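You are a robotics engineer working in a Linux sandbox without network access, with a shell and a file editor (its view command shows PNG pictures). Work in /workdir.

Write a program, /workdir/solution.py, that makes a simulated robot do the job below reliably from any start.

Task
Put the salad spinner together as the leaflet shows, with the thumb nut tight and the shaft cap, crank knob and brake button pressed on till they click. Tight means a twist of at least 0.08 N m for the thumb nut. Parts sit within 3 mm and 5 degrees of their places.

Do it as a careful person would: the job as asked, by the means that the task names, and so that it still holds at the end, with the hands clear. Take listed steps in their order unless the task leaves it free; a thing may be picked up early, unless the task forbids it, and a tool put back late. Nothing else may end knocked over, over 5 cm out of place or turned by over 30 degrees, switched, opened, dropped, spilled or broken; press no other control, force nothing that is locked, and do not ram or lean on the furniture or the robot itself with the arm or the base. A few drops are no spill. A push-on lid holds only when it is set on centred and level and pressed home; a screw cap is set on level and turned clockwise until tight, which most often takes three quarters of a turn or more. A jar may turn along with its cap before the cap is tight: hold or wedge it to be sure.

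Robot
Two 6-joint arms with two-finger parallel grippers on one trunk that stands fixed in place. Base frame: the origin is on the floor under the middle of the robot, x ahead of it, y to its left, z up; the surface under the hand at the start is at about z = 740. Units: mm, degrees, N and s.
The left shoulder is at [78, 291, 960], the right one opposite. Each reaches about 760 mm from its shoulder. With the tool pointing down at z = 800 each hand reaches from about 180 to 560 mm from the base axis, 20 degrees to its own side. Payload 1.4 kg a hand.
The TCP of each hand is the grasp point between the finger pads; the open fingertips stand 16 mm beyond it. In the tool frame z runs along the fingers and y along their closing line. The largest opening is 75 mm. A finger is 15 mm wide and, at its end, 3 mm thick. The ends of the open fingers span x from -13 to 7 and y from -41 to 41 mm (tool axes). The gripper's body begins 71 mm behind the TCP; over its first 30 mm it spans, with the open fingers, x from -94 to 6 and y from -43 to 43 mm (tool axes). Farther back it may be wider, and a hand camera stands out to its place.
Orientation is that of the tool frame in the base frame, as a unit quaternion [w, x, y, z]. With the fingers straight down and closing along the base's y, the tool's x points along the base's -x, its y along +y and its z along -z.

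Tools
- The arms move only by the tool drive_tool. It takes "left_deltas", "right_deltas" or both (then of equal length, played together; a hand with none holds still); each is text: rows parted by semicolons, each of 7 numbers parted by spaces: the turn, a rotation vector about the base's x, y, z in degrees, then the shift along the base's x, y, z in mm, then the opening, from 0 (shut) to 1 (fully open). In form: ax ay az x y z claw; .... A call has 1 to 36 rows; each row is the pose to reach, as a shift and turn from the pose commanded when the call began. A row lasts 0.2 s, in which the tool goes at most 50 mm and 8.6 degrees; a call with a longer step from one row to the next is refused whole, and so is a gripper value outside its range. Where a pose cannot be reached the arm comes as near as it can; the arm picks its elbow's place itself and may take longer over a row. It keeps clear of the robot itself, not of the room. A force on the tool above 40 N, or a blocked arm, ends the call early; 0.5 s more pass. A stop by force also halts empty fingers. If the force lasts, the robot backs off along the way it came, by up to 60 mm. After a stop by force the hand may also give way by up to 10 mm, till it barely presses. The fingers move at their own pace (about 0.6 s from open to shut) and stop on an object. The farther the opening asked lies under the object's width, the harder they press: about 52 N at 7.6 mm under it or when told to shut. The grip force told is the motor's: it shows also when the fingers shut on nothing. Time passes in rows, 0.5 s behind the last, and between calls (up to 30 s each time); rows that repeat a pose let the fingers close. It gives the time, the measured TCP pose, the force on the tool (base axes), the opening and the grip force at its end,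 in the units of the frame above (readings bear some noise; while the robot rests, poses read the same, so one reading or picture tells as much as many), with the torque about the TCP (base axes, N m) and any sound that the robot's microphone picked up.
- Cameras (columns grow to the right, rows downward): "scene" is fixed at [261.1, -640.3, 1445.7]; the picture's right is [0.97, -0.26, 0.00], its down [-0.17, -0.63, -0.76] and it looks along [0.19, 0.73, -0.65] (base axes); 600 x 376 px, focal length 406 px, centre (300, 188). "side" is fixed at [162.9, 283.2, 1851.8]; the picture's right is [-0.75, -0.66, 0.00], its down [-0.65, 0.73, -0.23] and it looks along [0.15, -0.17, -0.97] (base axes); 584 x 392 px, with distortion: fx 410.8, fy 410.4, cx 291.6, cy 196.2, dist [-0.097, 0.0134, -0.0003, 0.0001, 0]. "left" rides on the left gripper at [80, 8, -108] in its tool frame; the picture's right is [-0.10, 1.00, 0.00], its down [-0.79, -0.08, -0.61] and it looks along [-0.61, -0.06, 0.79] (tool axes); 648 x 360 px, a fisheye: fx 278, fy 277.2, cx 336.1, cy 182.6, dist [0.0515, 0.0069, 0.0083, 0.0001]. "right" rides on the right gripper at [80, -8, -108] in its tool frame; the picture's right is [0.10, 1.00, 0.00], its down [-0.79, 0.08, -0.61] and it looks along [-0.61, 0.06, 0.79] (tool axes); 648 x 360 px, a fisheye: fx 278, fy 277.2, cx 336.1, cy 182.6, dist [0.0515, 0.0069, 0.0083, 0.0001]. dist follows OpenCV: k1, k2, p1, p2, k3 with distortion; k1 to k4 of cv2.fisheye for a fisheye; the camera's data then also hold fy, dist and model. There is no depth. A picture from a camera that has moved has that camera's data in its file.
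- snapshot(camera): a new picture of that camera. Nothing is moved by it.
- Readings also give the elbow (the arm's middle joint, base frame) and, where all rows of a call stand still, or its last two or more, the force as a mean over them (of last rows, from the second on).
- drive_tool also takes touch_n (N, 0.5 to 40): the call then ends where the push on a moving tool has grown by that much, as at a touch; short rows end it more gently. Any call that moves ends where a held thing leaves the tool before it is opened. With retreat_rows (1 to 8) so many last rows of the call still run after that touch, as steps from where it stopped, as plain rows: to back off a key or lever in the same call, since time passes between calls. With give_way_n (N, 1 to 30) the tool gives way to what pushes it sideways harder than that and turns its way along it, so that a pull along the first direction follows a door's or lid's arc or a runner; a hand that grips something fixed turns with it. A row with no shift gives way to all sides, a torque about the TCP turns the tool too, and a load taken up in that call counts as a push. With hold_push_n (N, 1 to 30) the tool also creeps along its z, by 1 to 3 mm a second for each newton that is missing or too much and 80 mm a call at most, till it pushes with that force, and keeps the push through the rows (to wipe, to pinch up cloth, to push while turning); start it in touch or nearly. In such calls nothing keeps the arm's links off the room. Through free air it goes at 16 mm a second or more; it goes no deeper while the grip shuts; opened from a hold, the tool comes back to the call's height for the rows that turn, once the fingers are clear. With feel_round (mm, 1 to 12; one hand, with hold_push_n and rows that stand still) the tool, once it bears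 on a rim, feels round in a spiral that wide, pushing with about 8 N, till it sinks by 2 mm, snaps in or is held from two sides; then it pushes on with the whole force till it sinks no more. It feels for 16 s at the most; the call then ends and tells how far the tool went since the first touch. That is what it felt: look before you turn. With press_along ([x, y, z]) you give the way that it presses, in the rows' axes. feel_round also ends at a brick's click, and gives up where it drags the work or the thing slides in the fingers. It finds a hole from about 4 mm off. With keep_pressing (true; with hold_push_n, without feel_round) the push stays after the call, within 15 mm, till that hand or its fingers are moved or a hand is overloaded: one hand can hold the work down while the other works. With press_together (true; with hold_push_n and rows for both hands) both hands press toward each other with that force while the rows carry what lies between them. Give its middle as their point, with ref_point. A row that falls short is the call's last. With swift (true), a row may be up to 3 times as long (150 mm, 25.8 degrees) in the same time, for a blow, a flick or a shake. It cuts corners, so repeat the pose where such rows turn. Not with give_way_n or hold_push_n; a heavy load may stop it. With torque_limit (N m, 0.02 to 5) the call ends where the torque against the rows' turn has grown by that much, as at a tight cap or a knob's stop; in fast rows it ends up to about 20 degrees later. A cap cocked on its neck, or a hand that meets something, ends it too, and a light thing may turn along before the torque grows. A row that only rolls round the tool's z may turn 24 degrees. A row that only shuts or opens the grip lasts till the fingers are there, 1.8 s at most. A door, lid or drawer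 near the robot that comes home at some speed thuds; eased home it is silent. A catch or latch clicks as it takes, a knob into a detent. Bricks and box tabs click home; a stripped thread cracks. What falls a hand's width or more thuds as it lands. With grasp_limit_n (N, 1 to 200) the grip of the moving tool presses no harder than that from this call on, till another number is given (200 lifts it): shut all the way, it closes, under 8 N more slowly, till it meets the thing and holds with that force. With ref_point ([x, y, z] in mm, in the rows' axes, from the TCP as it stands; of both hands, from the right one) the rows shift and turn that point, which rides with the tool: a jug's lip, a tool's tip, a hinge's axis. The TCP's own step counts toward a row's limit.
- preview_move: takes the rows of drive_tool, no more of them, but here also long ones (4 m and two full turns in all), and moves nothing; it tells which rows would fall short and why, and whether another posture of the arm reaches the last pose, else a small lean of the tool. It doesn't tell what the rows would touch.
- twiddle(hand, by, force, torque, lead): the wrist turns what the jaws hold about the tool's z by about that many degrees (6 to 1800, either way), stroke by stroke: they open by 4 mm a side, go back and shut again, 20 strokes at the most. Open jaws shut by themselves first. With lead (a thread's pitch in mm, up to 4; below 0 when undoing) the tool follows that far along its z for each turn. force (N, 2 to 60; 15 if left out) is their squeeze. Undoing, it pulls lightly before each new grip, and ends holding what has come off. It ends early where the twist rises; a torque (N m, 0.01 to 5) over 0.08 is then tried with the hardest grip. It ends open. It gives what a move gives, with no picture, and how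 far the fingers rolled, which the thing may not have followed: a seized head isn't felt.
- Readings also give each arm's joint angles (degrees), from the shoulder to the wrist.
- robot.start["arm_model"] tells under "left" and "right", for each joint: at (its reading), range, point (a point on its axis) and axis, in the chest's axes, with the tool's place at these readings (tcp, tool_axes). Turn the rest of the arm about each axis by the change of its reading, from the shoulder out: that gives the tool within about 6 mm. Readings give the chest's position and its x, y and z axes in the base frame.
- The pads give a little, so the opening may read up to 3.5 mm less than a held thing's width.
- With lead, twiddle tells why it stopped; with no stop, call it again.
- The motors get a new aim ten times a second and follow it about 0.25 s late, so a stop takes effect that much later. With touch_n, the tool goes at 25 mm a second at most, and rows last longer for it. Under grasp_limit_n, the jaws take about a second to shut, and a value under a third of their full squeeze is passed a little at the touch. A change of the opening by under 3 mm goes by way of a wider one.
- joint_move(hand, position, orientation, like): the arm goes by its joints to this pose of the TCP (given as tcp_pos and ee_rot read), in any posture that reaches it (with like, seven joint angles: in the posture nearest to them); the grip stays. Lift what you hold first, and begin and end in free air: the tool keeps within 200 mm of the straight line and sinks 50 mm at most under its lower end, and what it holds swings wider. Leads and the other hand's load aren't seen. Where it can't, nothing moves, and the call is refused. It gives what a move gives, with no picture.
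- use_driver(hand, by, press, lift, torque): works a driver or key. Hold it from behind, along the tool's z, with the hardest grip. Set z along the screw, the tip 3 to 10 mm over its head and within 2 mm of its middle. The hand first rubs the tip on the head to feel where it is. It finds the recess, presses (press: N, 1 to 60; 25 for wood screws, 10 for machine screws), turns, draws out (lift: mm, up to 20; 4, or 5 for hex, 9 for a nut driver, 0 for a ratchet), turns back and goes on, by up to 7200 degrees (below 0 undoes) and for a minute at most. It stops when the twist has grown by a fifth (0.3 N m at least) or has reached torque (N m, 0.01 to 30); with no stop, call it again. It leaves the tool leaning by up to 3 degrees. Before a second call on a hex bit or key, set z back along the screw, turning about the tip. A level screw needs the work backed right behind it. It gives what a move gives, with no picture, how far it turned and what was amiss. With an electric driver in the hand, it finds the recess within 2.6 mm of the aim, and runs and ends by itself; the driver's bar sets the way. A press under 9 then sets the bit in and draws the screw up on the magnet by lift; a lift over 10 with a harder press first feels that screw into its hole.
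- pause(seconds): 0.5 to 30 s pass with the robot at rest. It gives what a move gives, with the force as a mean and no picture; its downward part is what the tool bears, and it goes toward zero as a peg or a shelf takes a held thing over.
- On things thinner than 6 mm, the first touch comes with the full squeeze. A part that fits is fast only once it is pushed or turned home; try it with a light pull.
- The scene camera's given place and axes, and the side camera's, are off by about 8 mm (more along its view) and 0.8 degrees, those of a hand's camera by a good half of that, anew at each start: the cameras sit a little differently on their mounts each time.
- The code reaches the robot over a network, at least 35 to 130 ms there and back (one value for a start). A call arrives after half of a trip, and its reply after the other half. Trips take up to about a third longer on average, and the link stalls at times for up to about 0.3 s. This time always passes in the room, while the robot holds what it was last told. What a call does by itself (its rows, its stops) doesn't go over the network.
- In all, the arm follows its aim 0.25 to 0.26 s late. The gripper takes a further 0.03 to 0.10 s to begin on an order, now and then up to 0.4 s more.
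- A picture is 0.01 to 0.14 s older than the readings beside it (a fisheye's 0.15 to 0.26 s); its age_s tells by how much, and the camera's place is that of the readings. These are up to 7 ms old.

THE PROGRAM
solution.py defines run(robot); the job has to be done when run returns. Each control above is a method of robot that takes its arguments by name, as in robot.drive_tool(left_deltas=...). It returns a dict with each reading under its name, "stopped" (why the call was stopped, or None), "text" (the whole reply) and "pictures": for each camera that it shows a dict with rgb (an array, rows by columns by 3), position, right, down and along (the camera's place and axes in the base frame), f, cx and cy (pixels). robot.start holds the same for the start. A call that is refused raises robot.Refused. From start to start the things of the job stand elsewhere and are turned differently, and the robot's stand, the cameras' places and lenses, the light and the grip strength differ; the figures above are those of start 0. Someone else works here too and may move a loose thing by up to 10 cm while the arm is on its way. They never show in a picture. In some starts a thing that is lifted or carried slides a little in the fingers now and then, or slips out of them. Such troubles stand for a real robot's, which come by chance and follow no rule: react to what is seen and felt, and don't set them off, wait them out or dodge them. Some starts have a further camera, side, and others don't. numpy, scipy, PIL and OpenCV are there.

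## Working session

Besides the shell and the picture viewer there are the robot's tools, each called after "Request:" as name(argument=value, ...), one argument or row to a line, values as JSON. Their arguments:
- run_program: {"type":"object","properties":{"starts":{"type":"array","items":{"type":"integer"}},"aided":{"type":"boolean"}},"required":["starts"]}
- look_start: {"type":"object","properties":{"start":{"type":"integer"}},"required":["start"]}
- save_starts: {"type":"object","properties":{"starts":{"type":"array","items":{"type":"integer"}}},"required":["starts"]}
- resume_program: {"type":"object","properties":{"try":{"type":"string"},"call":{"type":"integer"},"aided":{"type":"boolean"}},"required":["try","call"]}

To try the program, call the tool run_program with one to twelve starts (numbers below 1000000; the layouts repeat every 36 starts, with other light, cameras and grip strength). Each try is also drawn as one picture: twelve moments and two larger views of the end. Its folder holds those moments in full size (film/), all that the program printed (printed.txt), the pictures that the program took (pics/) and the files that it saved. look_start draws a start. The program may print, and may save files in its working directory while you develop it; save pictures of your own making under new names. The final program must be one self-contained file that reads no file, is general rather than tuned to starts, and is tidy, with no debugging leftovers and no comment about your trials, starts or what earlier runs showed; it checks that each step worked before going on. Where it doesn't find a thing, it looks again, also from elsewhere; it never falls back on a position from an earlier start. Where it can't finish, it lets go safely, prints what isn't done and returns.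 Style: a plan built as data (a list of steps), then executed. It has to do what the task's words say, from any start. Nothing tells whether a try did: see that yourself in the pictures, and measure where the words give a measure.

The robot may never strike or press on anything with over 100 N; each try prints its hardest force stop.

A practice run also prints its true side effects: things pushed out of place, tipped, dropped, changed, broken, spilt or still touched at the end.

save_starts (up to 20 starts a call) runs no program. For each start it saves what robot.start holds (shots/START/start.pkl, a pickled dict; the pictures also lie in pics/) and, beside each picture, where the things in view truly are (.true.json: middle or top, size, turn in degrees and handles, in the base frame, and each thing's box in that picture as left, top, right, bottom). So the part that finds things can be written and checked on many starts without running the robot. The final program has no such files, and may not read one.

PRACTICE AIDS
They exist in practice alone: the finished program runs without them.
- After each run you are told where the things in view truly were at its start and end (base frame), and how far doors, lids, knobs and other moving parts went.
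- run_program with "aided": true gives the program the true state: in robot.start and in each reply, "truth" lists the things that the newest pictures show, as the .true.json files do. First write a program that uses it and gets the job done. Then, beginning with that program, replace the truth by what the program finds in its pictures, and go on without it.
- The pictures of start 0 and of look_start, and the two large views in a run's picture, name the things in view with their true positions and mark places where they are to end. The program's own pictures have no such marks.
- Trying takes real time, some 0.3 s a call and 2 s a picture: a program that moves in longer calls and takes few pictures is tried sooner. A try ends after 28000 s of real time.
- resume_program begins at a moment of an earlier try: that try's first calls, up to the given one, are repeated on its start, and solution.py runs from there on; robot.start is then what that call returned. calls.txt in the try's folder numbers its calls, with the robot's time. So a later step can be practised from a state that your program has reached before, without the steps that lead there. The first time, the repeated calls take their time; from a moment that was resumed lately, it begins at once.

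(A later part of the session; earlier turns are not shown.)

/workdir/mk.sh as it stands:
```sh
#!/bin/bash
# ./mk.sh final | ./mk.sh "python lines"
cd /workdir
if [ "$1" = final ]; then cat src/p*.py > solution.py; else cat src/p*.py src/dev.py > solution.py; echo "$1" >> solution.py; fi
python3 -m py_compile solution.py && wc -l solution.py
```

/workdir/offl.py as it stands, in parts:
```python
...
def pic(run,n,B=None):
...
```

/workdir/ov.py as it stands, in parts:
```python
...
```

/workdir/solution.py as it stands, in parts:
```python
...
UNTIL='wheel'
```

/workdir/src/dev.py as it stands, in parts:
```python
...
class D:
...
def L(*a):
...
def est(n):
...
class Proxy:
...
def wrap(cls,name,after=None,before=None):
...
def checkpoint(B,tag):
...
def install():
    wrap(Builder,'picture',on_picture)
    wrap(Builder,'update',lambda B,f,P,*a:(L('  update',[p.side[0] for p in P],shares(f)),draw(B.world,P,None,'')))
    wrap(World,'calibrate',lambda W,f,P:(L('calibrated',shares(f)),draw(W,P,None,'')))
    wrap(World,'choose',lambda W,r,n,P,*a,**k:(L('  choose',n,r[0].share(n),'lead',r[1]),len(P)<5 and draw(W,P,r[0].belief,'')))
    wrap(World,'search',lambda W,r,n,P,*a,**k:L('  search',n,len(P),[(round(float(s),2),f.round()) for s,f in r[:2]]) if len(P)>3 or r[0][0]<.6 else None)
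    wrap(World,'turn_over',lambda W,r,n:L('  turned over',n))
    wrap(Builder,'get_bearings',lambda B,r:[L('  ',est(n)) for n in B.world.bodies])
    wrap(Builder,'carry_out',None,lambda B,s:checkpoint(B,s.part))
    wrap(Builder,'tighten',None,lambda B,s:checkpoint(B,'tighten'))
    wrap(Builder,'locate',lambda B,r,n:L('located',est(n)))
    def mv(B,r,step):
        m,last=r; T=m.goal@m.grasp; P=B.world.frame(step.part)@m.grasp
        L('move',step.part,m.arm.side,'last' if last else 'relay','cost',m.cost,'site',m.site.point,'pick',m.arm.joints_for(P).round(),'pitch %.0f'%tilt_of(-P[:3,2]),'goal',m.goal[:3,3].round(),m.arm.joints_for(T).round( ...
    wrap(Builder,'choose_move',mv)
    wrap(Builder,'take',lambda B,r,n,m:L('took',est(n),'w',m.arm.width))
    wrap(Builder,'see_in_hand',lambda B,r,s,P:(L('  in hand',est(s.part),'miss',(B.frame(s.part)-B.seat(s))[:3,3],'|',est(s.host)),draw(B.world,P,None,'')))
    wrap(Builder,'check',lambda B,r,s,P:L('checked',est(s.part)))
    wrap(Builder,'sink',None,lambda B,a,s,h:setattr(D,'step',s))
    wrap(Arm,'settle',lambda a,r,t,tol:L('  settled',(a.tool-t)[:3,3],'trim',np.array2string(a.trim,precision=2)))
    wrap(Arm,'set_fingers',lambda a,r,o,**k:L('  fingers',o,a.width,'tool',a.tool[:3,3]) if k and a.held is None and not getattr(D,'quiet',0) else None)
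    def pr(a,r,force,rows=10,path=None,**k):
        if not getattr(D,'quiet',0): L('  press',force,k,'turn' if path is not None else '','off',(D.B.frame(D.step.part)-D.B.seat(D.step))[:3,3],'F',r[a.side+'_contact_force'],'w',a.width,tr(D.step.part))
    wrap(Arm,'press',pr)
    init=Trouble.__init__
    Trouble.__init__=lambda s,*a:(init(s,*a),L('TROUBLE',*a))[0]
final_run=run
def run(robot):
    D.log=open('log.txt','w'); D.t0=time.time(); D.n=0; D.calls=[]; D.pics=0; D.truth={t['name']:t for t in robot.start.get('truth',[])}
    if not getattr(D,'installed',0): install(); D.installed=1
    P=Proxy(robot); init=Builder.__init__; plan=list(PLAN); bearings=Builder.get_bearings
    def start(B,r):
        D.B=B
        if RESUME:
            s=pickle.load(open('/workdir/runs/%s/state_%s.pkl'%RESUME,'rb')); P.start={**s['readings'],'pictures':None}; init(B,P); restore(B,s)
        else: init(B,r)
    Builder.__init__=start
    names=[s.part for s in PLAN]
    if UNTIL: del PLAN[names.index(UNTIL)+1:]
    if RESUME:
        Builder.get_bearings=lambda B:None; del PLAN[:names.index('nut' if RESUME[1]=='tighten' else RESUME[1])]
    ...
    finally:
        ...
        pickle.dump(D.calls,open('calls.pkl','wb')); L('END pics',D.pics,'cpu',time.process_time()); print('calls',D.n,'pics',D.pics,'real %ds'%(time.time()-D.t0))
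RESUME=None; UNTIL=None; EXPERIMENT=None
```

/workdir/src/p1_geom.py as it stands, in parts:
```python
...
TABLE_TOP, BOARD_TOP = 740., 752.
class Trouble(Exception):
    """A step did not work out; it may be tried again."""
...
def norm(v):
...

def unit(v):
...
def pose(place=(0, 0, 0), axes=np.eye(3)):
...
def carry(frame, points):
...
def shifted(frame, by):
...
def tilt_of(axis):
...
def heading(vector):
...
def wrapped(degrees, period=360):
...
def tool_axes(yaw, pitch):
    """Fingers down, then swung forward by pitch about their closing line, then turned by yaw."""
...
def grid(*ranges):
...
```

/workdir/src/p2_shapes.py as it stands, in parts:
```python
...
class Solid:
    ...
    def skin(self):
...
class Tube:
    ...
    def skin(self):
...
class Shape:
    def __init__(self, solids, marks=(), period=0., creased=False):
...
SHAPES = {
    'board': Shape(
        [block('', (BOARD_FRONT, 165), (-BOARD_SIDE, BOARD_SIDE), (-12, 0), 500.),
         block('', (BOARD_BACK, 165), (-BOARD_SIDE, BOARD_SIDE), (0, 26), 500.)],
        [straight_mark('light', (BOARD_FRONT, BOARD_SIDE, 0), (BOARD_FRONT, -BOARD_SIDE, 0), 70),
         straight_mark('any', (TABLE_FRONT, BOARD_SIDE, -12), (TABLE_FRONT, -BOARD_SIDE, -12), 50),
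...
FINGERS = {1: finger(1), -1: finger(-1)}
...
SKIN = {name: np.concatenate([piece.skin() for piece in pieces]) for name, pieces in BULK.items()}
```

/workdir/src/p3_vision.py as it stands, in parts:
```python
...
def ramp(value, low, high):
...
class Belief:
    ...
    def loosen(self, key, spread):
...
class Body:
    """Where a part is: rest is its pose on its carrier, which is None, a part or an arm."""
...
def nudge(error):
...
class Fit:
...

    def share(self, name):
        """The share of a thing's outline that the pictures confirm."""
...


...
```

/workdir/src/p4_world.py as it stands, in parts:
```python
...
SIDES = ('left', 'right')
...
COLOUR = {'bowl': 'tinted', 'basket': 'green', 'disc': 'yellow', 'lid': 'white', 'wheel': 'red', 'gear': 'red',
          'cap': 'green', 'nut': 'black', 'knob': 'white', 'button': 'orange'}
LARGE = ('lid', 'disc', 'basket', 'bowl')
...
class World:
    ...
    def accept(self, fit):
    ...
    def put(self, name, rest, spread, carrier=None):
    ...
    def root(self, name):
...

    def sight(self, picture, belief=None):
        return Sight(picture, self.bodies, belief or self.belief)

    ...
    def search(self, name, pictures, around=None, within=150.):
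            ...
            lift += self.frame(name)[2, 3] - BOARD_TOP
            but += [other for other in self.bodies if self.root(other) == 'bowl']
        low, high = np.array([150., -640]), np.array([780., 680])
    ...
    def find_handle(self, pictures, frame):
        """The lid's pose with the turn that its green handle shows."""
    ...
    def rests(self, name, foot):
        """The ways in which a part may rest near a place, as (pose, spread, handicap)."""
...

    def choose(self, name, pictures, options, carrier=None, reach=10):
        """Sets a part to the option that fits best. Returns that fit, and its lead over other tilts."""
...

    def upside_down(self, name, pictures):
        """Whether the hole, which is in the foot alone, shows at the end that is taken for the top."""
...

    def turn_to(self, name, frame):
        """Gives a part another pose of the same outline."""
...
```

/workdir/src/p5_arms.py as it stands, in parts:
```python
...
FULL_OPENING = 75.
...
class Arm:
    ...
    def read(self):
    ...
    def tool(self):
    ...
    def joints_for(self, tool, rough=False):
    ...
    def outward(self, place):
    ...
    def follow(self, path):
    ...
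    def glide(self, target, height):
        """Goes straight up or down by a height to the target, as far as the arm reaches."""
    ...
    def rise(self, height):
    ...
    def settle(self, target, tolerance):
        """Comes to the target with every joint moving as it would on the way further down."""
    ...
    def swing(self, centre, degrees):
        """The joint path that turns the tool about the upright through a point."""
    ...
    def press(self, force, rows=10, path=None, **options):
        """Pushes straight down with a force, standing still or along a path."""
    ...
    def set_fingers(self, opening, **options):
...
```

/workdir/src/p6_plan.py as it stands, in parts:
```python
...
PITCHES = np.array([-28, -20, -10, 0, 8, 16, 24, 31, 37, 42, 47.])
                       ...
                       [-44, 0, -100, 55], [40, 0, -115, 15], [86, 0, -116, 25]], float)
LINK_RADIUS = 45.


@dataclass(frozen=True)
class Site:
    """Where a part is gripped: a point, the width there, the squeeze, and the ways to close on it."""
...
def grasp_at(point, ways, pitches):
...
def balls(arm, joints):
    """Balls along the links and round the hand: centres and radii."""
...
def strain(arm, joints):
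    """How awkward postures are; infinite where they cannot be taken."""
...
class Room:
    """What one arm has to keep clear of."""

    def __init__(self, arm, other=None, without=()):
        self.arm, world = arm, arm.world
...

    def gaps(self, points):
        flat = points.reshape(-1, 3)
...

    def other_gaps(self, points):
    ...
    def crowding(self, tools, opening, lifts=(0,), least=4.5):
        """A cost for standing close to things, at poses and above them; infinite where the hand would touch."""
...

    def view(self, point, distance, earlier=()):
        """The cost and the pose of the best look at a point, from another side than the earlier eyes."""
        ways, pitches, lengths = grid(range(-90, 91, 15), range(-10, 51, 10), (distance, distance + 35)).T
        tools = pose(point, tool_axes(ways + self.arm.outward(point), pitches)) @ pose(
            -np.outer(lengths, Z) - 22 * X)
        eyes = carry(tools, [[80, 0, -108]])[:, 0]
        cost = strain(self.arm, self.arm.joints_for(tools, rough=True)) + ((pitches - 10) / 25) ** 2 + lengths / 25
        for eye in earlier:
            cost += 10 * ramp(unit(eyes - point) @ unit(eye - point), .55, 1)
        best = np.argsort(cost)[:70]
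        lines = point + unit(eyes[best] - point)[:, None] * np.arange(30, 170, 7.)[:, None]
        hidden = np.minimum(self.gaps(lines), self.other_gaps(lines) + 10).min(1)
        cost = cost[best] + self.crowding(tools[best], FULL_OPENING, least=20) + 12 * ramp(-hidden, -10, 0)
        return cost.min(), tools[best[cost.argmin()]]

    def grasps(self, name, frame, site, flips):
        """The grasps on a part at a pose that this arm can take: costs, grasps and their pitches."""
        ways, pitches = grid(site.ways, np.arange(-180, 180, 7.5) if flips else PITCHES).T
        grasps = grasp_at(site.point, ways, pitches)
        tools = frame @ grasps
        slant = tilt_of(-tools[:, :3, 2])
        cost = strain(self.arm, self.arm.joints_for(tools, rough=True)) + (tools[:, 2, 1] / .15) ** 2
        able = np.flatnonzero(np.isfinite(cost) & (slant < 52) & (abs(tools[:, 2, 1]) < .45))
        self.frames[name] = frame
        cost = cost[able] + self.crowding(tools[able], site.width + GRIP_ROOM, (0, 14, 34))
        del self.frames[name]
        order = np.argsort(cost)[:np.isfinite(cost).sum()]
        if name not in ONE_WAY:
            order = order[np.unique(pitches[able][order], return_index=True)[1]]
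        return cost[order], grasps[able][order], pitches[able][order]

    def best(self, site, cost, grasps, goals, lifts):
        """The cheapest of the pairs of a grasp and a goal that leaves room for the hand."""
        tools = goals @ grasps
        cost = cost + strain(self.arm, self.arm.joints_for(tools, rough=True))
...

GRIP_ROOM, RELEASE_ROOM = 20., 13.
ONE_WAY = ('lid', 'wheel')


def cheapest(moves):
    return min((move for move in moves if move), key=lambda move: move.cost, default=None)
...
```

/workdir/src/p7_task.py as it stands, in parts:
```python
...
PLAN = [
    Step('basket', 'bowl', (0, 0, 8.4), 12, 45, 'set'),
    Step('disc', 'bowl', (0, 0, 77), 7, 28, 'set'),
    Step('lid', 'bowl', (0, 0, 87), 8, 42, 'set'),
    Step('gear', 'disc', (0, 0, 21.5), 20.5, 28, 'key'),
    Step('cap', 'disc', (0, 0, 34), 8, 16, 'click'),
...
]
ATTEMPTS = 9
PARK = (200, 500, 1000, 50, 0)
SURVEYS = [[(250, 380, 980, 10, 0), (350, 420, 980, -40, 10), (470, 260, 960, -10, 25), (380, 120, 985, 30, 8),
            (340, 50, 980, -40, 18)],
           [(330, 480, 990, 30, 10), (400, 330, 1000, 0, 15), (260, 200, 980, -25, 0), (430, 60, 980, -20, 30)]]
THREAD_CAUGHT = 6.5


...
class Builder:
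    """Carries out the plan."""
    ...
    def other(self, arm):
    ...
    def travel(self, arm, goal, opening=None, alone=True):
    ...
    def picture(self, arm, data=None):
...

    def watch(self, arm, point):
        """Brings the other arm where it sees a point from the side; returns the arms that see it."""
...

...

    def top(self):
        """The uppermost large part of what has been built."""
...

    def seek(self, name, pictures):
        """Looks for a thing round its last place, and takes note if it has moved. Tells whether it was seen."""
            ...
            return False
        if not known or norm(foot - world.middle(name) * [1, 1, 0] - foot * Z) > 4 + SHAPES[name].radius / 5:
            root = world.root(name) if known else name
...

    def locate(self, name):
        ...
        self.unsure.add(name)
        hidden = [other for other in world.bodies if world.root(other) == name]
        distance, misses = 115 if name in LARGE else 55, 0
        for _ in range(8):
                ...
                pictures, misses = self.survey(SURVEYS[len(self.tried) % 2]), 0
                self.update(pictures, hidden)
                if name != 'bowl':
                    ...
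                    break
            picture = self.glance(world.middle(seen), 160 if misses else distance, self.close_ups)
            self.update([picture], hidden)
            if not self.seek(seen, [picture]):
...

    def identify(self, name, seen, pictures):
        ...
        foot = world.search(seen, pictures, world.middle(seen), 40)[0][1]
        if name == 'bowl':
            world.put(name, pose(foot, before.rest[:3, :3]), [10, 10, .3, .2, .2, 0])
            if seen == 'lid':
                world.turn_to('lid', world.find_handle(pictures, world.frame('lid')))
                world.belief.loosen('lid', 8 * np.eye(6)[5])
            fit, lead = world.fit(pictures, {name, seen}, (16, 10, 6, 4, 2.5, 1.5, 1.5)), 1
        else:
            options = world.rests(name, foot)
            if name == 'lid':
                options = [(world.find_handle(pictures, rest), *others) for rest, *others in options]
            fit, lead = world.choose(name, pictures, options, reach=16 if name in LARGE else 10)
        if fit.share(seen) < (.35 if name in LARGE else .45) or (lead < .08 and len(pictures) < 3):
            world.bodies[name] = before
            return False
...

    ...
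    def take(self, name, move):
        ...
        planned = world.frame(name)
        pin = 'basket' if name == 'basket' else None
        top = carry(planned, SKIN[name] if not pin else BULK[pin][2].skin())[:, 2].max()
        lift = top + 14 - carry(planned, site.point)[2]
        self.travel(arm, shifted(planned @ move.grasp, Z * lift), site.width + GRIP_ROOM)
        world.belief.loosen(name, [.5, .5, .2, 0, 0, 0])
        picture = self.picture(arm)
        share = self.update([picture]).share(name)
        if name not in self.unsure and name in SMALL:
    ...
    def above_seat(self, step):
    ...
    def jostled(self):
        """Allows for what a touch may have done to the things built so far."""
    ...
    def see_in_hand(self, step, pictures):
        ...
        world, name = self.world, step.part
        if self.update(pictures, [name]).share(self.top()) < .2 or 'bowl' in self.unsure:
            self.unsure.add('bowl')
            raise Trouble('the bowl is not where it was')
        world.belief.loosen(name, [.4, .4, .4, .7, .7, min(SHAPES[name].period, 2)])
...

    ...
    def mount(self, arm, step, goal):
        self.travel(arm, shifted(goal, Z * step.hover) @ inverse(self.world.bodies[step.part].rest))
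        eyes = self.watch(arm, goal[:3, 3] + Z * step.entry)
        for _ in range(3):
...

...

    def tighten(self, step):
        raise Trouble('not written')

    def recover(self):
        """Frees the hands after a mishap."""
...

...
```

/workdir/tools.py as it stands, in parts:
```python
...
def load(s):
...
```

View /workdir/tmp/v.png

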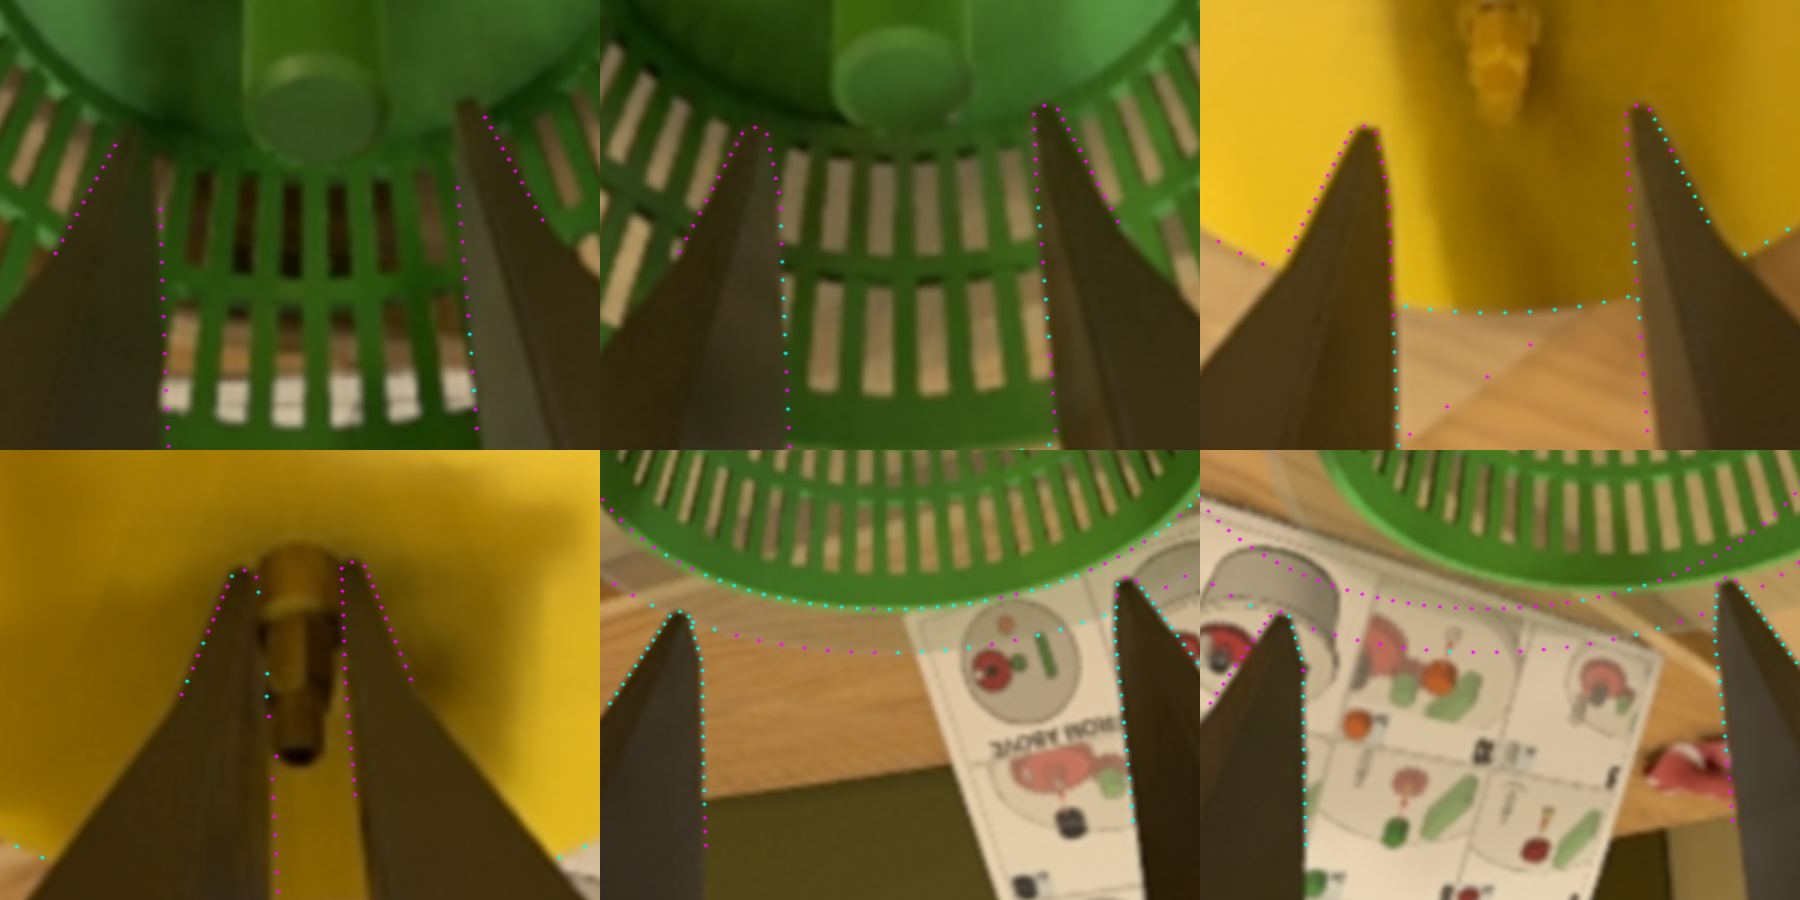

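```bash
cd /workdir && cat src/e13.py src/e12.py | cut -c1-260; tail -32 runs/019*/printed.txt | cut -c1-230; python3 - <<'E'
import pickle
s=pickle.load(open('/workdir/shots/0/start.pkl','rb')); print(s['arm_model']['left']['range'])
E
```

```text
def run(robot):
    D = X(robot); L, R = 'left', 'right'
    D.snap('side'); n = 'thumb nut'
    S = np.r_[D.T('crank wheel')[:2], 752]; g = np.array((0, 0, 10))
    def say(t):
        p, _ = D.tp(L); r = D.last; T = D.truth
        extra = [l[:60] for l in r['text'].split('\n') if not l.startswith(('time', 'left_', 'right_', 'chest', 'left joints', 'right joints'))]
        print(t, len(D.log), (p + _ @ g).round(1), r['left_contact_force'], r['left_torque'][2], extra, r['left_grip_force'], T[n]['centre'], T[n]['yaw'], T[n]['tilt'], T['spinner lid']['yaw'], T['crank wheel']['yaw'])
    dn = dict(press_along=[0, 0, -1]); stops = 0
    for k in range(14):
        Rt = toolR(35, 22); p0, R0 = D.tp(L); c = np.r_[D.truth[n]['centre'][:2], D.truth[n]['centre'][2] + 3]
        if c[2] < 878 or D.truth[n]['tilt'] > 10: break
        w = vrot(Rt @ R0.T); d = c - p0 - R0 @ g
        D.rows(L, [np.r_[w * i / 13, d * min(i / 4, 1), .5] for i in range(1, 14)], ref_point=list(R0 @ g))
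        D.lin(L, c - Rt @ g, Rt)
        f, tq = [(10, .15), (10, .15), (10, .5), (20, .25), (20, 1), (50, 1), (50, 2), (50, 2)][min(stops, 7)]
        D.rel(L, [0, 0, 0], op=0, grasp_limit_n=f); y0 = D.truth[n]['yaw']
        r = D.rows(L, [[0, 0, -7.5 * i, 0, 0, 0, 0] for i in range(1, 13)], ref_point=list(D.tp(L)[1] @ g), torque_limit=tq, hold_push_n=2, **dn); say('turn %d %.2f' % (f, tq))
        if r['stopped'] or stops or (y0 - D.truth[n]['yaw']) % 360 < 60: stops += 1
        D.sync(L); D.rel(L, [0, 0, 0], op=.5)
        if stops > 7: break
    D.done()
def run(robot):
    D = X(robot); L, R = 'left', 'right'
    D.snap('side'); n = 'thumb nut'
    S = np.r_[D.T('crank wheel')[:2], 752]; print(S)
    g = np.array((0, 0, 10)); Rt = toolR(-62, 22); c = D.T(n) + [0, 0, 10]
    D.jm(L, np.r_[(c - Rt @ g)[:2], 890], Rt, .6); D.lin(L, c - Rt @ g + [0, 0, 20], Rt); D.fine(L, c - Rt @ g, Rt)
    D.rel(L, [0, 0, 0], op=0, grasp_limit_n=20); D.rel(L, [0, 0, 160], step=25)
    Rt = toolR(25, 22); p = S + [0, 0, 130 + 10 + 4] - Rt @ g
    D.jm(L, p + [0, 0, 15], Rt); D.fine(L, p, Rt)
    def say(t):
        p, _ = D.tp(L); r = D.last; T = D.truth
        extra = [l for l in r['text'].split('\n') if not l.startswith(('time', 'left_', 'right_', 'chest', 'left joints', 'right joints'))]
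        print(t, len(D.log), p.round(1), r['left_contact_force'], r['left_torque'][2], extra, r['left_width'], T[n]['centre'], T[n]['yaw'], T[n]['tilt'], T['crank wheel']['centre'])
    say('over')
    D.fine(L, D.tp(L)[0] + np.r_[S[:2] - D.T(n)[:2], 0] * .7, Rt); say('over2')
    dn = dict(press_along=[0, 0, -1])
    D.rows(L, [[0] * 7] * 8, hold_push_n=3, **dn); say('push')
    D.rows(L, [[0] * 7] * 4, hold_push_n=8, feel_round=4, **dn); say('feel'); D.snap(L, 'feel')
    for k in range(6):
        ref = list(D.tp(L)[1] @ g)
        D.rows(L, [[0, 0, -4 * i, 0, 0, 0, 0] for i in range(1, 5)], hold_push_n=4, ref_point=ref, torque_limit=.12, **dn); say('turn')
    D.snap(L, 'turned')
    D.rel(L, [0, 0, 0], op=.45); say('open')
    D.snap(L)
    D.done()
turn 10 0.15 5 [534.7 149.4 876.8] [0.4, 0.8, 3.7] 0.08 [] 7.5 [537.0, 147.0, 880.0] 120.0 0 -18.0 70.0
turn 10 0.15 11 [539.3 141.1 874.3] [2.7, -2.2, 3.7] 0.09 [] 11.5 [536.0, 144.0, 880.0] 90.0 0 -23.0 63.0
turn 10 0.15 17 [537.4 133.8 873.4] [-0.6, -2.5, 3.5] 0.16 [] 9.6 [533.0, 138.0, 880.0] 81.0 0 -32.0 50.0
turn 10 0.50 23 [533.4 128.3 875.8] [-0.8, -1.6, 4.8] 0.06 [] 7.9 [528.0, 133.0, 880.0] 71.0 0 -40.0 38.0
turn 20 0.25 29 [521.3 124.3 876.8] [-5.7, -0.3, 1.3] 0.24 [] 21.2 [519.0, 124.0, 880.0] 55.0 0 -57.0 17.0
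turn 20 1.00 35 [511.9 116.3 876.1] [-5.6, 0.3, 3.7] 0.05 [] 22.9 [508.0, 119.0, 880.0] 38.0 0 -73.0 -6.0
turn 50 1.00 41 [489.8 148.8 875.5] [-0.1, 1.6, 5.0] 0.65 [] 52.2 [491.0, 150.0, 880.0] -24.0 0 -135.0 -79.0
turn 50 2.00 47 [480.8 174.5 877.6] [-5.1, 2.8, 3.7] 0.38 [] 51.8 [478.0, 181.0, 880.0] -67.0 1 -178.0 -138.0
turn 50 2.00 53 [500.  176.8 878.2] [-1.2, -1.1, 0.5] 0.18 [] 51.8 [503.0, 177.0, 880.0] -155.0 1 94.0 116.0
[[-148.0, 173.0], [-88.0, 118.0], [0.0, 0.0], [2.0, 175.0], [-88.0, 88.0], [2.0, 178.0], [-118.0, 118.0]]
```

```bash
cd /workdir && python3 - <<'E'
import re
def sub(f,a,b,n=1):
    s=open(f).read(); assert s.count(a)>=1,(f,a); open(f,'w').write(s.replace(a,b) if n==0 else s.replace(a,b,n))
def between(f,a,b,new):
    s=open(f).read(); i=s.index(a); j=s.index(b,i); open(f,'w').write(s[:i]+new+s[j:])
open('ed.py','w').write('''def sub(f,a,b):
    f='/workdir/src/'+f; import glob; f=glob.glob(f+'*')[0]
    s=open(f).read(); assert s.count(a)==1,(f,s.count(a),a); open(f,'w').write(s.replace(a,b))
def span(f,a,b,new):
    f='/workdir/src/'+f; import glob; f=glob.glob(f+'*')[0]
    s=open(f).read(); assert s.count(a)==1,(f,s.count(a),a); i=s.index(a); j=s.index(b,i+len(a)) if b else len(s); open(f,'w').write(s[:i]+new+s[j:])
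''')
E
python3 - <<'E'
exec(open('/workdir/ed.py').read())
span('p3','    def share(self, name):','\n\nFAINT','''    def evidence(self, *names):
        return sum(self.expected.get(name, 0) for name in names)

    def share(self, *names):
        """The share of the things' outlines that the pictures confirm."""
        return sum(self.matched.get(name, 0) for name in names) / (self.evidence(*names) + 3)
''')
sub('p4','''    def sight(self, picture, belief=None):''','''    def group(self, root):
        return [name for name in self.bodies if self.root(name) == root]

    def sight(self, picture, belief=None):''')
sub('p4',"but += [other for other in self.bodies if self.root(other) == 'bowl']","but += self.group('bowl')")
span('p4','    def choose(self','    def upside_down','''    def choose(self, name, pictures, options, carrier=None, reach=10, along=()):
        """Sets a part to the option that fits best. Returns that fit, and its lead over other tilts."""
        reaches, trials = [r for r in (24, 20, 16, 10, 6, 4) if r <= reach] + [2.5, 1.5, 1.5], []
        for rest, spread, handicap in options:
            self.put(name, rest, spread, carrier)
            fit = self.fit(pictures, {name, *along}, reaches)
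            axis = (rest @ nudge(fit.belief[name]))[:3, 2]
            trials.append((fit.share(name, *along) - handicap, axis, self.bodies[name], fit))
        score, axis, self.bodies[name], fit = max(trials, key=lambda trial: trial[0])
        return fit, score - max((trial[0] for trial in trials if abs(trial[1] @ axis) < .92), default=0)

''')
sub('p6',"LINK_RADIUS = 45.\n","LINK_RADIUS = 45.\nEYE = np.array([80., 0, -108])\n")
span('p6','    def __init__(self, arm, other=None, without=()):','    def gaps','''    def __init__(self, arm, other=None, without=(), sweep=()):
        self.arm, world, self.other = arm, arm.world, None
        self.frames = {name: world.frame(name) for name, body in world.bodies.items()
                       if body.carrier not in SIDES and name not in without}
        if other:
            centres, radii = balls(other, np.array([other.joints, *sweep]))
            self.other = centres.reshape(-1, 3), np.tile(radii, len(centres))
            if other.held:
                self.frames[other.held] = other.tool @ world.bodies[other.held].rest

''')
span('p6','    def view(self','    def grasps','''    def view(self, point, distance, earlier=()):
        """The cost and the pose of the best look at a point, from another side than the earlier eyes."""
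        ways, pitches, lengths, aside = grid(range(-90, 91, 15), range(-10, 51, 10), distance + np.array([0, 40, 90]),
                                             (-.8, -.4, 0, .4, .8)).T
        lines = unit(Z - .4 * X + np.outer(aside, Y)) * lengths[:, None]
        tools = pose(point, tool_axes(ways + self.arm.outward(point), pitches)) @ pose(-EYE - lines)
        joints, eyes = self.arm.joints_for(tools, rough=True), carry(tools, [EYE])[:, 0]
        cost = strain(self.arm, joints) + ((pitches - 10) / 25) ** 2 + (lengths - distance) / 20 + 3 * aside ** 2
        for eye in earlier:
            cost += 10 * ramp(unit(eyes - point) @ unit(eye - point), .55, 1)
        centres, radii = balls(self.arm, joints)
        cost[(self.other_gaps(centres) - radii).min(1) < 35] = np.inf
        best = np.argsort(cost)[:90]
        lines = point + unit(eyes[best] - point)[:, None] * np.arange(30, 170, 7.)[:, None]
        hidden = np.minimum(self.gaps(lines), self.other_gaps(lines) + 10).min(1)
        cost = cost[best] + self.crowding(tools[best], FULL_OPENING, least=20) + 12 * ramp(-hidden, -10, 0)
        return cost.min(), tools[best[cost.argmin()]]

    def strokes(self, frame, site):
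        """The best sweep of the hand round a part, clockwise: its cost and its grasps."""
        ways, sweeps = np.arange(140, -141, -STROKE_STEP) + self.arm.outward(frame[:3, 3]), [(np.inf, None)]
        for pitch in PITCHES[PITCHES >= 0]:
            tools = grasp_at(carry(frame, site.point), ways, pitch)
            cost = strain(self.arm, self.arm.joints_for(tools, rough=True))
            able = np.flatnonzero(np.isfinite(cost))
            cost[able] += self.crowding(tools[able], site.width + TURN_ROOM, (0, THREAD_CAUGHT, 30), least=3.5)
            for first, last in combinations(range(len(ways)), 2):
                if 30 <= (last - first) * STROKE_STEP <= 180:
                    sweeps.append((cost[first:last + 1].mean() + pitch / 15 + 2e3 / (last - first) / STROKE_STEP,
                                   tools[first:last + 1]))
        cost, tools = min(sweeps, key=lambda sweep: sweep[0])
        return cost, None if tools is None else shifted(tools, -frame[:3, 3])

''')
sub('p6',"GRIP_ROOM, RELEASE_ROOM = 20., 13.\nONE_WAY = ('lid', 'wheel')\n\n\n","")
sub('p6',"EYE = np.array([80., 0, -108])\n","EYE = np.array([80., 0, -108])\nGRIP_ROOM, RELEASE_ROOM, TURN_ROOM = 20., 13., 11.\nSTROKE_STEP, THREAD_CAUGHT, THREAD_PITCH = 6., 6.5, 1.\nONE_WAY = ('lid', 'wheel')\n")
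sub('p7',"THREAD_CAUGHT = 6.5\n","")
span('p7','    def watch(self','    def top(self)','''    def watch(self, arm, point, distance, sweep=()):
        """Brings the other arm where it sees a point from the side; returns the arms that see it."""
        watcher = self.other(arm)
        cost, goal = Room(watcher, arm, sweep=sweep).view(point, distance, [carry(arm.tool, EYE)])
        if np.isfinite(cost):
            self.travel(watcher, goal, FULL_OPENING, alone=False)
        return [arm, watcher][:1 + int(np.isfinite(cost))]

    def update(self, pictures, without=()):
        """Fits what is known to new pictures. Things that have left their places are sought nearby."""
        world = self.world
        names = [name for name in world.bodies if name not in without and world.root(name) not in self.unsure]
        fingers = [(arm.side, way) for arm in self.arms for way in FINGERS if not arm.held]
        fit = world.fit(pictures, names + fingers)
        gone = [name for name in names if name in COLOUR
                and fit.evidence(*world.group(name)) > 14 and fit.share(*world.group(name)) < .25]
        if gone:
            fit = world.fit(pictures, [name for name in names if world.root(name) not in gone] + fingers)
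        world.accept(fit)
        for name in gone:
            self.unsure.add(name)
            self.seek(self.top() if name == 'bowl' else name, pictures)
        return fit

''')
sub('p7',"4 + SHAPES[name].radius / 5:","4 + SHAPES[name].radius / 2.5:")
sub('p7',"        hidden = [other for other in world.bodies if world.root(other) == name]\n        distance, misses = 115 if name in LARGE else 55, 0","        distance, misses = 240 if name in LARGE else 175, 0")
sub('p7',"self.update(pictures, hidden)","self.update(pictures)")
sub('p7',"160 if misses else distance","290 if misses else distance")
sub('p7',"self.update([picture], hidden)","self.update([picture])")
span('p7',"        if name == 'bowl':\n            world.put(name, pose(foot, before","        if fit.share(seen) <","""        if name == 'bowl':
            options = [(pose(place, before.rest[:3, :3]), [10, 10, .3, .2, .2, 0], 0)
                       for place in (foot, before.rest[:3, 3])]
            if seen == 'lid':
                world.bodies[name] = Body(None, options[0][0])
                world.turn_to('lid', world.find_handle(pictures, world.frame('lid')))
                world.belief.loosen('lid', 8 * np.eye(6)[5])
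        else:
            options = world.rests(name, foot)
            if name == 'lid':
                options = [(world.find_handle(pictures, rest), *others) for rest, *others in options]
        fit, lead = world.choose(name, pictures, options, reach=24 if name in LARGE else 10, along={seen} - {name})
""")
span('p7',"        pin = 'basket'","        self.travel(arm, shifted(planned","""        skin, spot = carry(planned, SKIN[name]), carry(planned, site.point)
        lift = skin[norm((skin - spot)[:, :2]) < 45, 2].max() + 14 - spot[2]
""")
sub('p7',"""        if self.update(pictures, [name]).share(self.top()) < .2 or 'bowl' in self.unsure:
            self.unsure.add('bowl')
            raise""","""        self.update(pictures, [name])
        if 'bowl' in self.unsure:
            raise""")
sub('p7',"        eyes = self.watch(arm, goal[:3, 3] + Z * step.entry)","""        point = np.r_[goal[:2, 3], max(goal[2, 3] + step.hover, BOARD_TOP + 100)]
        eyes = self.watch(arm, point, 260 if step.part in LARGE else 200)""")
span('p7',"    def tighten(self","    def recover",'''    def stroke(self, arm, step, sweep, grip, push, torque):
        """Takes the nut, turns it along a sweep and lets go; returns the turn made and whether the twist stopped it."""
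        nut = self.world.frame(step.part)[:3, 3]
        arm.follow(arm.joints_for(shifted(sweep[1::-1], nut)))
        arm.set_fingers(0, grasp_limit_n=grip)
        start = heading(arm.tool[:3, 1])
        self.jostled()
        stopped = arm.press(push, path=arm.swing(nut, -STROKE_STEP * (len(sweep) - 1)), torque_limit=torque)['stopped']
        turned = (start - heading(arm.tool[:3, 1]) + 90) % 360 - 90
        arm.set_fingers(TURNING.width + TURN_ROOM)
        arm.follow(arm.joints_for(shifted(sweep[round(max(turned, 0) / STROKE_STEP)::-1], nut)))
        return turned, bool(stopped)

    def tighten(self, step):
        """Screws the nut down stroke by stroke, until it has reached its seat and twice held against the twist."""
        world, name = self.world, step.part
        frame = world.frame(name)
        seat = self.seat(step)
        cost, sweep, arm = min(((*Room(arm, without=[name]).strokes(seat, TURNING), arm) for arm in self.arms),
                               key=lambda option: option[0])
        if sweep is None:
            raise Trouble('there is no room to turn the nut')
        first = shifted(sweep[0], frame[:3, 3])
        self.travel(arm, shifted(first, 24 * Z), TURNING.width + TURN_ROOM)
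        eyes = self.watch(arm, frame[:3, 3], 200, arm.joints_for(shifted(sweep[::3], frame[:3, 3])))
        self.update([self.picture(eye) for eye in eyes])
        first = shifted(sweep[0], world.frame(name)[:3, 3])
        arm.settle(shifted(first, 24 * Z), 1)
        arm.glide(first, -24)
        holds, total = 0, 0
        while holds < 2:
            lid = world.frame('lid')
            turned, stopped = self.stroke(arm, step, sweep[:7] if holds else sweep, *TWISTS[holds])
            total += max(turned, 30)
            drop = min(turned / 360 * THREAD_PITCH, max(self.above_seat(step), 0))
            world.bodies[name].rest = shifted(world.bodies[name].rest, -Z * drop)
            world.belief.loosen(name, [0, 0, .15, 0, 0, 0])
            world.belief.loosen('lid', 4 * np.eye(6)[5])
            fit = self.update([self.picture(eye) for eye in eyes[-1:]])
            dragged = wrapped(heading(lid[:3, 0]) - heading(world.frame('lid')[:3, 0]))
            self.note(turned, stopped, dragged, fit)
            if 'bowl' in self.unsure or total > 12 * 360:
                raise Trouble('the nut does not go down')
            holds = holds + 1 if (stopped or dragged > 3) and self.above_seat(step) < 1.3 else 0
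        arm.rise(45)

    def note(self, *values):
        pass

''')
sub('p7',"ATTEMPTS = 9\n","ATTEMPTS = 9\nTURNING = Site((0, 0, 10), 24, 20)\nTWISTS = [(20, 6, .2), (25, 10, .25)]  # squeeze, push and torque limit: to run the nut down, and to tighten it\n")
sub('dev',"    init=Trouble.__init__","""    Builder.note=lambda B,t,s,d,f:L('  stroke',t,s,'dragged',d,'above',B.above_seat(PLAN_NUT),'share',f.share('nut'),est('nut'),est('lid'),'T',[B.arms[0].readings[h+'_torque'][2] for h in SIDES])
    wrap(Builder,'watch',lambda B,r,a,*x:L('  watch',len(r),B.other(a).tool[:3,3],B.other(a).joints.round()))
    wrap(Room,'strokes',lambda R,r,*a:L('  strokes',R.arm.side,r[0],r[1] is not None and ((len(r[1])-1)*6,'pitch %.0f'%tilt_of(-r[1][0,:3,2]))))
    init=Trouble.__init__""")
sub('dev',"final_run=run","final_run=run; PLAN_NUT=PLAN[6]")
sub('dev',"lambda B,s:checkpoint(B,'tighten'))","lambda B,s:(checkpoint(B,'tighten'),setattr(D,'step',s)))")
sub('dev',"    init=Trouble.__init__\n    Trouble.__init__=lambda s,*a:(init(s,*a),L('TROUBLE',*a))[0]","""    init=Trouble.__init__
    def trouble(s,*a):
        init(s,*a); L('TROUBLE',*a); D.troubles+=1
        if D.troubles>MAXT: raise RuntimeError('too many troubles')
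    Trouble.__init__=trouble""")
sub('dev',"D.calls=[]; D.pics=0;","D.calls=[]; D.pics=0; D.troubles=0;")
sub('dev',"RESUME=None; UNTIL=None;","RESUME=None; UNTIL=None; MAXT=3;")
E
cat > tmp/a2.py <<'E'
exec(open('/workdir/offl.py').read())
for n in (39,60):
    B,p=pic('021',n); a,b=B.arms
    point=np.r_[B.world.frame('bowl')[:2,3],852 if n==39 else 857]; t=time.time()
    c,T=Room(b,a).view(point,260,[carry(a.tool,EYE)]); print(c,T[:3,3],carry(T,EYE),b.joints_for(T),time.time()-t)
    for a in B.arms:
        t=time.time(); c,s=Room(a).strokes(pose(point+[-30,0,20]),TURNING); print(c,s is not None and (len(s),tilt_of(-s[0,:3,2])),time.time()-t)
E
./mk.sh "RESUME=('021_start0','disc')" && python3 tmp/a2.py
```

```text
2051 solution.py
6.665043675089288 [493.3  28.9 962.4] [ 498.3 -101.7  993.8] [ 30.2  53.4  34.1  68.2  54.2 -55.3] 0.03963613510131836
11.49271760746853 (31, np.float64(0.0)) 0.17083477973937988
25.82355512336769 (16, np.float64(46.99999999999999)) 0.04760909080505371
4.694056041523995 [527.9 -23.4 952.4] [ 423.7  -89.2 1005.9] [30.2 45.3 49.9 52.1 88.  -1.9] 0.03236675262451172
11.492694455970849 (31, np.float64(0.0)) 0.1804366111755371
27.32410278674772 (15, np.float64(46.99999999999999)) 0.04812908172607422
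```

Request:
resume_program(
  try="runs/021_start0",
  call=49,
  aided=true,
)

```text
start 0: the program ran to its end; ended at 355 s after 134 calls; force stops 0; side effects: none; picture: runs/022_start0/film.png
truly, at the start (base frame, mm): spinner basket middle [507.0, 367.0, 790.0], turned -90.0 degrees; drive disc middle [327.0, 518.0, 773.0], turned -177.0 degrees; spinner lid middle [482.0, -200.0, 773.0], turned -83.0 degrees; small gear middle [296.0, 314.0, 758.0], turned 37.0 degrees; crank wheel middle [285.0, 71.0, 764.0], turned 42.0 degrees; shaft cap middle [381.0, -3.0, 760.0], turned 55.0 degrees; thumb nut middle [287.0, -163.0, 760.0], turned 10.0 degrees; crank knob middle [477.0, -69.0, 768.0], turned 129.0 degrees; brake button middle [526.0, -7.0, 759.0], turned -41.0 degrees; spinner bowl middle [492.0, 162.0, 799.0], turned -90.0 degrees; spinner board middle [447.0, 162.0, 759.0], turned -90.0 degrees
truly, at the end (base frame, mm): spinner basket middle [492.0, 161.0, 798.0], turned -128.0 degrees; drive disc middle [491.0, 160.0, 850.0], turned 115.0 degrees; spinner lid middle [546.0, -206.0, 787.0], turned -80.0 degrees; small gear middle [296.0, 314.0, 758.0], turned 37.0 degrees; crank wheel middle [285.0, 71.0, 764.0], turned 42.0 degrees; shaft cap middle [381.0, -3.0, 760.0], turned 55.0 degrees; thumb nut middle [287.0, -163.0, 760.0], turned 10.0 degrees; crank knob middle [477.0, -69.0, 768.0], turned 129.0 degrees; brake button middle [526.0, -7.0, 759.0], turned -41.0 degrees; spinner bowl middle [492.0, 162.0, 799.0], turned -90.0 degrees; spinner board middle [447.0, 162.0, 759.0], turned -90.0 degrees
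lid: the bowl is not where it was
lid: the lid was not found
lid: the lid was not found
Traceback (most recent call last):
  File "solution.py", line 2045, in run
    try: (EXPERIMENT or final_run)(P)
         ~~~~~~~~~~~~~~~~~~~~~~~~~^^^
  File "solution.py", line 1928, in run
    builder.carry_out(step)
    ~~~~~~~~~~~~~~~~~^^^^^^
  File "solution.py", line 1970, in g
    r=f(self,*a,**k)
  File "solution.py", line 1906, in carry_out
    self.locate(name)
    ~~~~~~~~~~~^^^^^^
  File "solution.py", line 1970, in g
    r=f(self,*a,**k)
  File "solution.py", line 1601, in locate
    raise Trouble(f'the {name} was not found')
          ~~~~~~~^^^^^^^^^^^^^^^^^^^^^^^^^^^^^
  File "solution.py", line 2028, in trouble
    if D.troubles>MAXT: raise RuntimeError('too many troubles')
                        ^^^^^^^^^^^^^^^^^^^^^^^^^^^^^^^^^^^^^^^
RuntimeError: too many troubles
calls 183 pics 39 real 363s
```

```bash
cd /workdir && cat > lg.sh <<'E'
#!/bin/bash
# ./lg.sh RUN [grep -v pattern]
f=$(ls -d /workdir/runs/$1* | head -1)/log.txt
grep -Ev "${2:-^$}" $f | sed -E 's/ f:[0-9.]+\/[0-9]+//g; s/  +/ /g; s/\[ /[/g; s/array//g' | cut -c1-${3:-230}
E
chmod +x lg.sh; ./lg.sh 022
```

```text
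[49 0s] == checkpoint disc call 49
[49 0s] move disc left last cost 1.55 site (0, 0, 18) pick [-41. 30. 113. 26. 90. 5.] pitch 7 goal [489. 163. 829.] [18. 44. 70. 55. 88. -3.] pitch 8 tilt 0 yaw -68
[52 8s] update ['l'] disc:0.85/75
[54 13s] settled [-0.2 -0.6 -0.6] trim [0.02 0.11 -0.44 0.3 0.06 0.11]
[56 17s] fingers 0 10.90 tool [322.7 517.2 782.2]
[57 20s] took disc E[325.1 518.4 826.2] y0 t0.9 T[328, 518, 823] y-177 t0 w 10.90
[62 42s] watch 2 [486.8 -16.5 1005.7] [32. 39. 48. 61. 81. -14.]
[64 46s] update ['l', 'r'] lid:0.82/158 basket:0.22/75 bowl:0.59/45 board:0.86/51
[64 46s] in hand disc E[485.5 163. 874. ] y-68 t0.6 T[488, 161, 874] y115 t0 miss [-3.5 -0.2 24.1] | bowl E[488.6 163.1 799.4] y-0 t0.4 T[492, 162, 799] y-90 t0
[67 57s] settled [0. 0.3 0.8] trim [-0.1 -0.37 -0.38 0.3 0.05 -0.18]
[68 59s] update ['l'] lid:0.82/158 bowl:0.70/9
[68 59s] in hand disc E[489.1 163.5 879.1] y-68 t0.3 T[492, 162, 879] y115 t0 miss [0.1 0.4 29.3] | bowl E[488.7 163.1 799.4] y-0 t0.4 T[492, 162, 799] y-90 t0
[70 68s] press 3 {} off [-0.5 -0.6 -0.3] F [1.5, -1.0, 4.0] w 10.90 T[491, 161, 850] y115 t0
[75 79s] search basket 2 [(0.04, ([474., 113., 752.])), (0.03, ([339., 68., 752.]))]
[75 79s] update ['l', 'r'] lid:0.81/160 board:0.87/61
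[75 79s] choose disc 0.77 lead 0.77
[75 79s] checked disc E[488.6 163.1 849.9] y-68 t0.4 T[491, 161, 850] y115 t0
[75 79s] == checkpoint lid call 75
[80 90s] update ['l'] lid:0.81/162 board:0.74/17
[82 96s] update ['l'] lid:0.87/99 board:0.82/37
[82 97s] choose bowl 0.70 lead 0.83
[82 97s] located bowl E[489.3 163.4 799.5] y-0 t0.4 T[492, 162, 799] y-90 t0
[82 97s] move lid right last cost 4.97 site (-47.5, 0.0, 20) pick [22. 30. 127. -20. 98. 11.] pitch 42 goal [490. 163. 839.] [51. 57. 52. 26. 88. -1.] pitch 42 tilt 0 yaw -38
[87 113s] update ['r'] lid:0.62/138 disc:0.59/52 basket:0.31/64 bowl:0.24/20
[89 117s] settled [0.9 0.7 -0. ] trim [-0.08 -0.2 -0.13 -0. -0.18 -0.08]
[91 121s] fingers 0 15.50 tool [465.5 -157.5 780.4]
[92 124s] took lid E[475.7 -203.9 810.8] y-83 t1.5 T[478, -201, 810] y-83 t1 w 15.50
[96 140s] watch 2 [484.2 318.1 964. ] [-3. 33. 64. 69. 88. -3.]
[98 144s] search disc 2 [(0.01, ([439., 247., 752.])), (0.0, ([553., 277., 752.]))]
[98 144s] update ['r', 'l'] board:0.88/42
[98 144s] TROUBLE the bowl is not where it was
[109 185s] update ['r'] board:0.74/9
[115 201s] update ['l'] board:0.88/31
[115 201s] choose bowl 0.76 lead 0.78
[115 201s] located bowl E[488.5 162.1 799.4] y-0 t0.5 T[492, 162, 799] y-90 t0
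[117 208s] update ['l'] board:0.54/7
[117 208s] search lid 1 [(0.37, ([607., -258., 752.])), (0.2, ([514., -108., 752.]))]
[119 212s] update ['l'] board:0.66/10
[119 212s] search lid 1 [(0.3, ([613., -270., 740.])), (0.18, ([493., -276., 740.]))]
[139 259s] update ['l', 'l', 'l', 'l', 'r', 'r', 'r', 'r'] disc:0.87/451 basket:0.14/489 bowl:0.49/245 board:0.92/214
[139 260s] search lid 8 [(0.45, ([563., -197., 752.])), (0.1, ([545., -437., 740.]))]
[139 260s] TROUBLE the lid was not found
[161 308s] update ['l', 'l', 'l', 'l', 'r', 'r', 'r', 'r'] disc:0.85/447 basket:0.13/480 bowl:0.49/243 board:0.83/237
[161 309s] search lid 8 [(0.45, ([563., -197., 752.])), (0.1, ([545., -437., 740.]))]
[161 309s] TROUBLE the lid was not found
[183 362s] update ['l', 'l', 'l', 'l', 'r', 'r', 'r', 'r'] disc:0.86/449 basket:0.14/477 bowl:0.49/243 board:0.83/236
[183 363s] search lid 8 [(0.45, ([563., -197., 752.])), (0.1, ([545., -437., 740.]))]
[183 363s] TROUBLE the lid was not found
Traceback (most recent call last):
 File "solution.py", line 2045, in run
 try: (EXPERIMENT or final_run)(P)
 ~~~~~~~~~~~~~~~~~~~~~~~~~^^^
 File "solution.py", line 1928, in run
 builder.carry_out(step)
 ~~~~~~~~~~~~~~~~~^^^^^^
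 File "solution.py", line 1970, in g
 r=f(self,*a,**k)
 File "solution.py", line 1906, in carry_out
 self.locate(name)
 ~~~~~~~~~~~^^^^^^
 File "solution.py", line 1970, in g
 r=f(self,*a,**k)
 File "solution.py", line 1601, in locate
 raise Trouble(f'the {name} was not found')
 ~~~~~~~^^^^^^^^^^^^^^^^^^^^^^^^^^^^^
 File "solution.py", line 2028, in trouble
 if D.troubles>MAXT: raise RuntimeError('too many troubles')
 ^^^^^^^^^^^^^^^^^^^^^^^^^^^^^^^^^^^^^^^
RuntimeError: too many troubles
[183 363s] END pics 39 cpu 11.35
```

```bash
cd /workdir && python3 ov.py 022 64 74 98 97 && ls runs/022_start0 | head -50 | tr '\n' ' '
```

```text
calls.pkl calls.txt film film.png log.txt o0052_left.jpg o0063_left.jpg o0064_right.jpg o0068_left.jpg o0074_left.jpg o0075_right.jpg o0080_left.jpg o0082_left.jpg o0087_right.jpg o0097_right.jpg o0098_left.jpg o0109_right.jpg o0115_left.jpg o0117_left.jpg o0119_left.jpg o0123_left.jpg o0125_left.jpg o0127_left.jpg o0129_left.jpg o0133_right.jpg o0135_right.jpg o0137_right.jpg o0139_right.jpg o0145_left.jpg o0147_left.jpg o0149_left.jpg o0151_left.jpg o0155_right.jpg o0157_right.jpg o0159_right.jpg o0161_right.jpg o0167_left.jpg o0169_left.jpg o0171_left.jpg o0173_left.jpg o0177_right.jpg o0179_right.jpg o0181_right.jpg o0183_right.jpg p0052_left.pkl p0063_left.pkl p0064_right.pkl p0068_left.pkl p0074_left.pkl p0075_right.pkl 
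```

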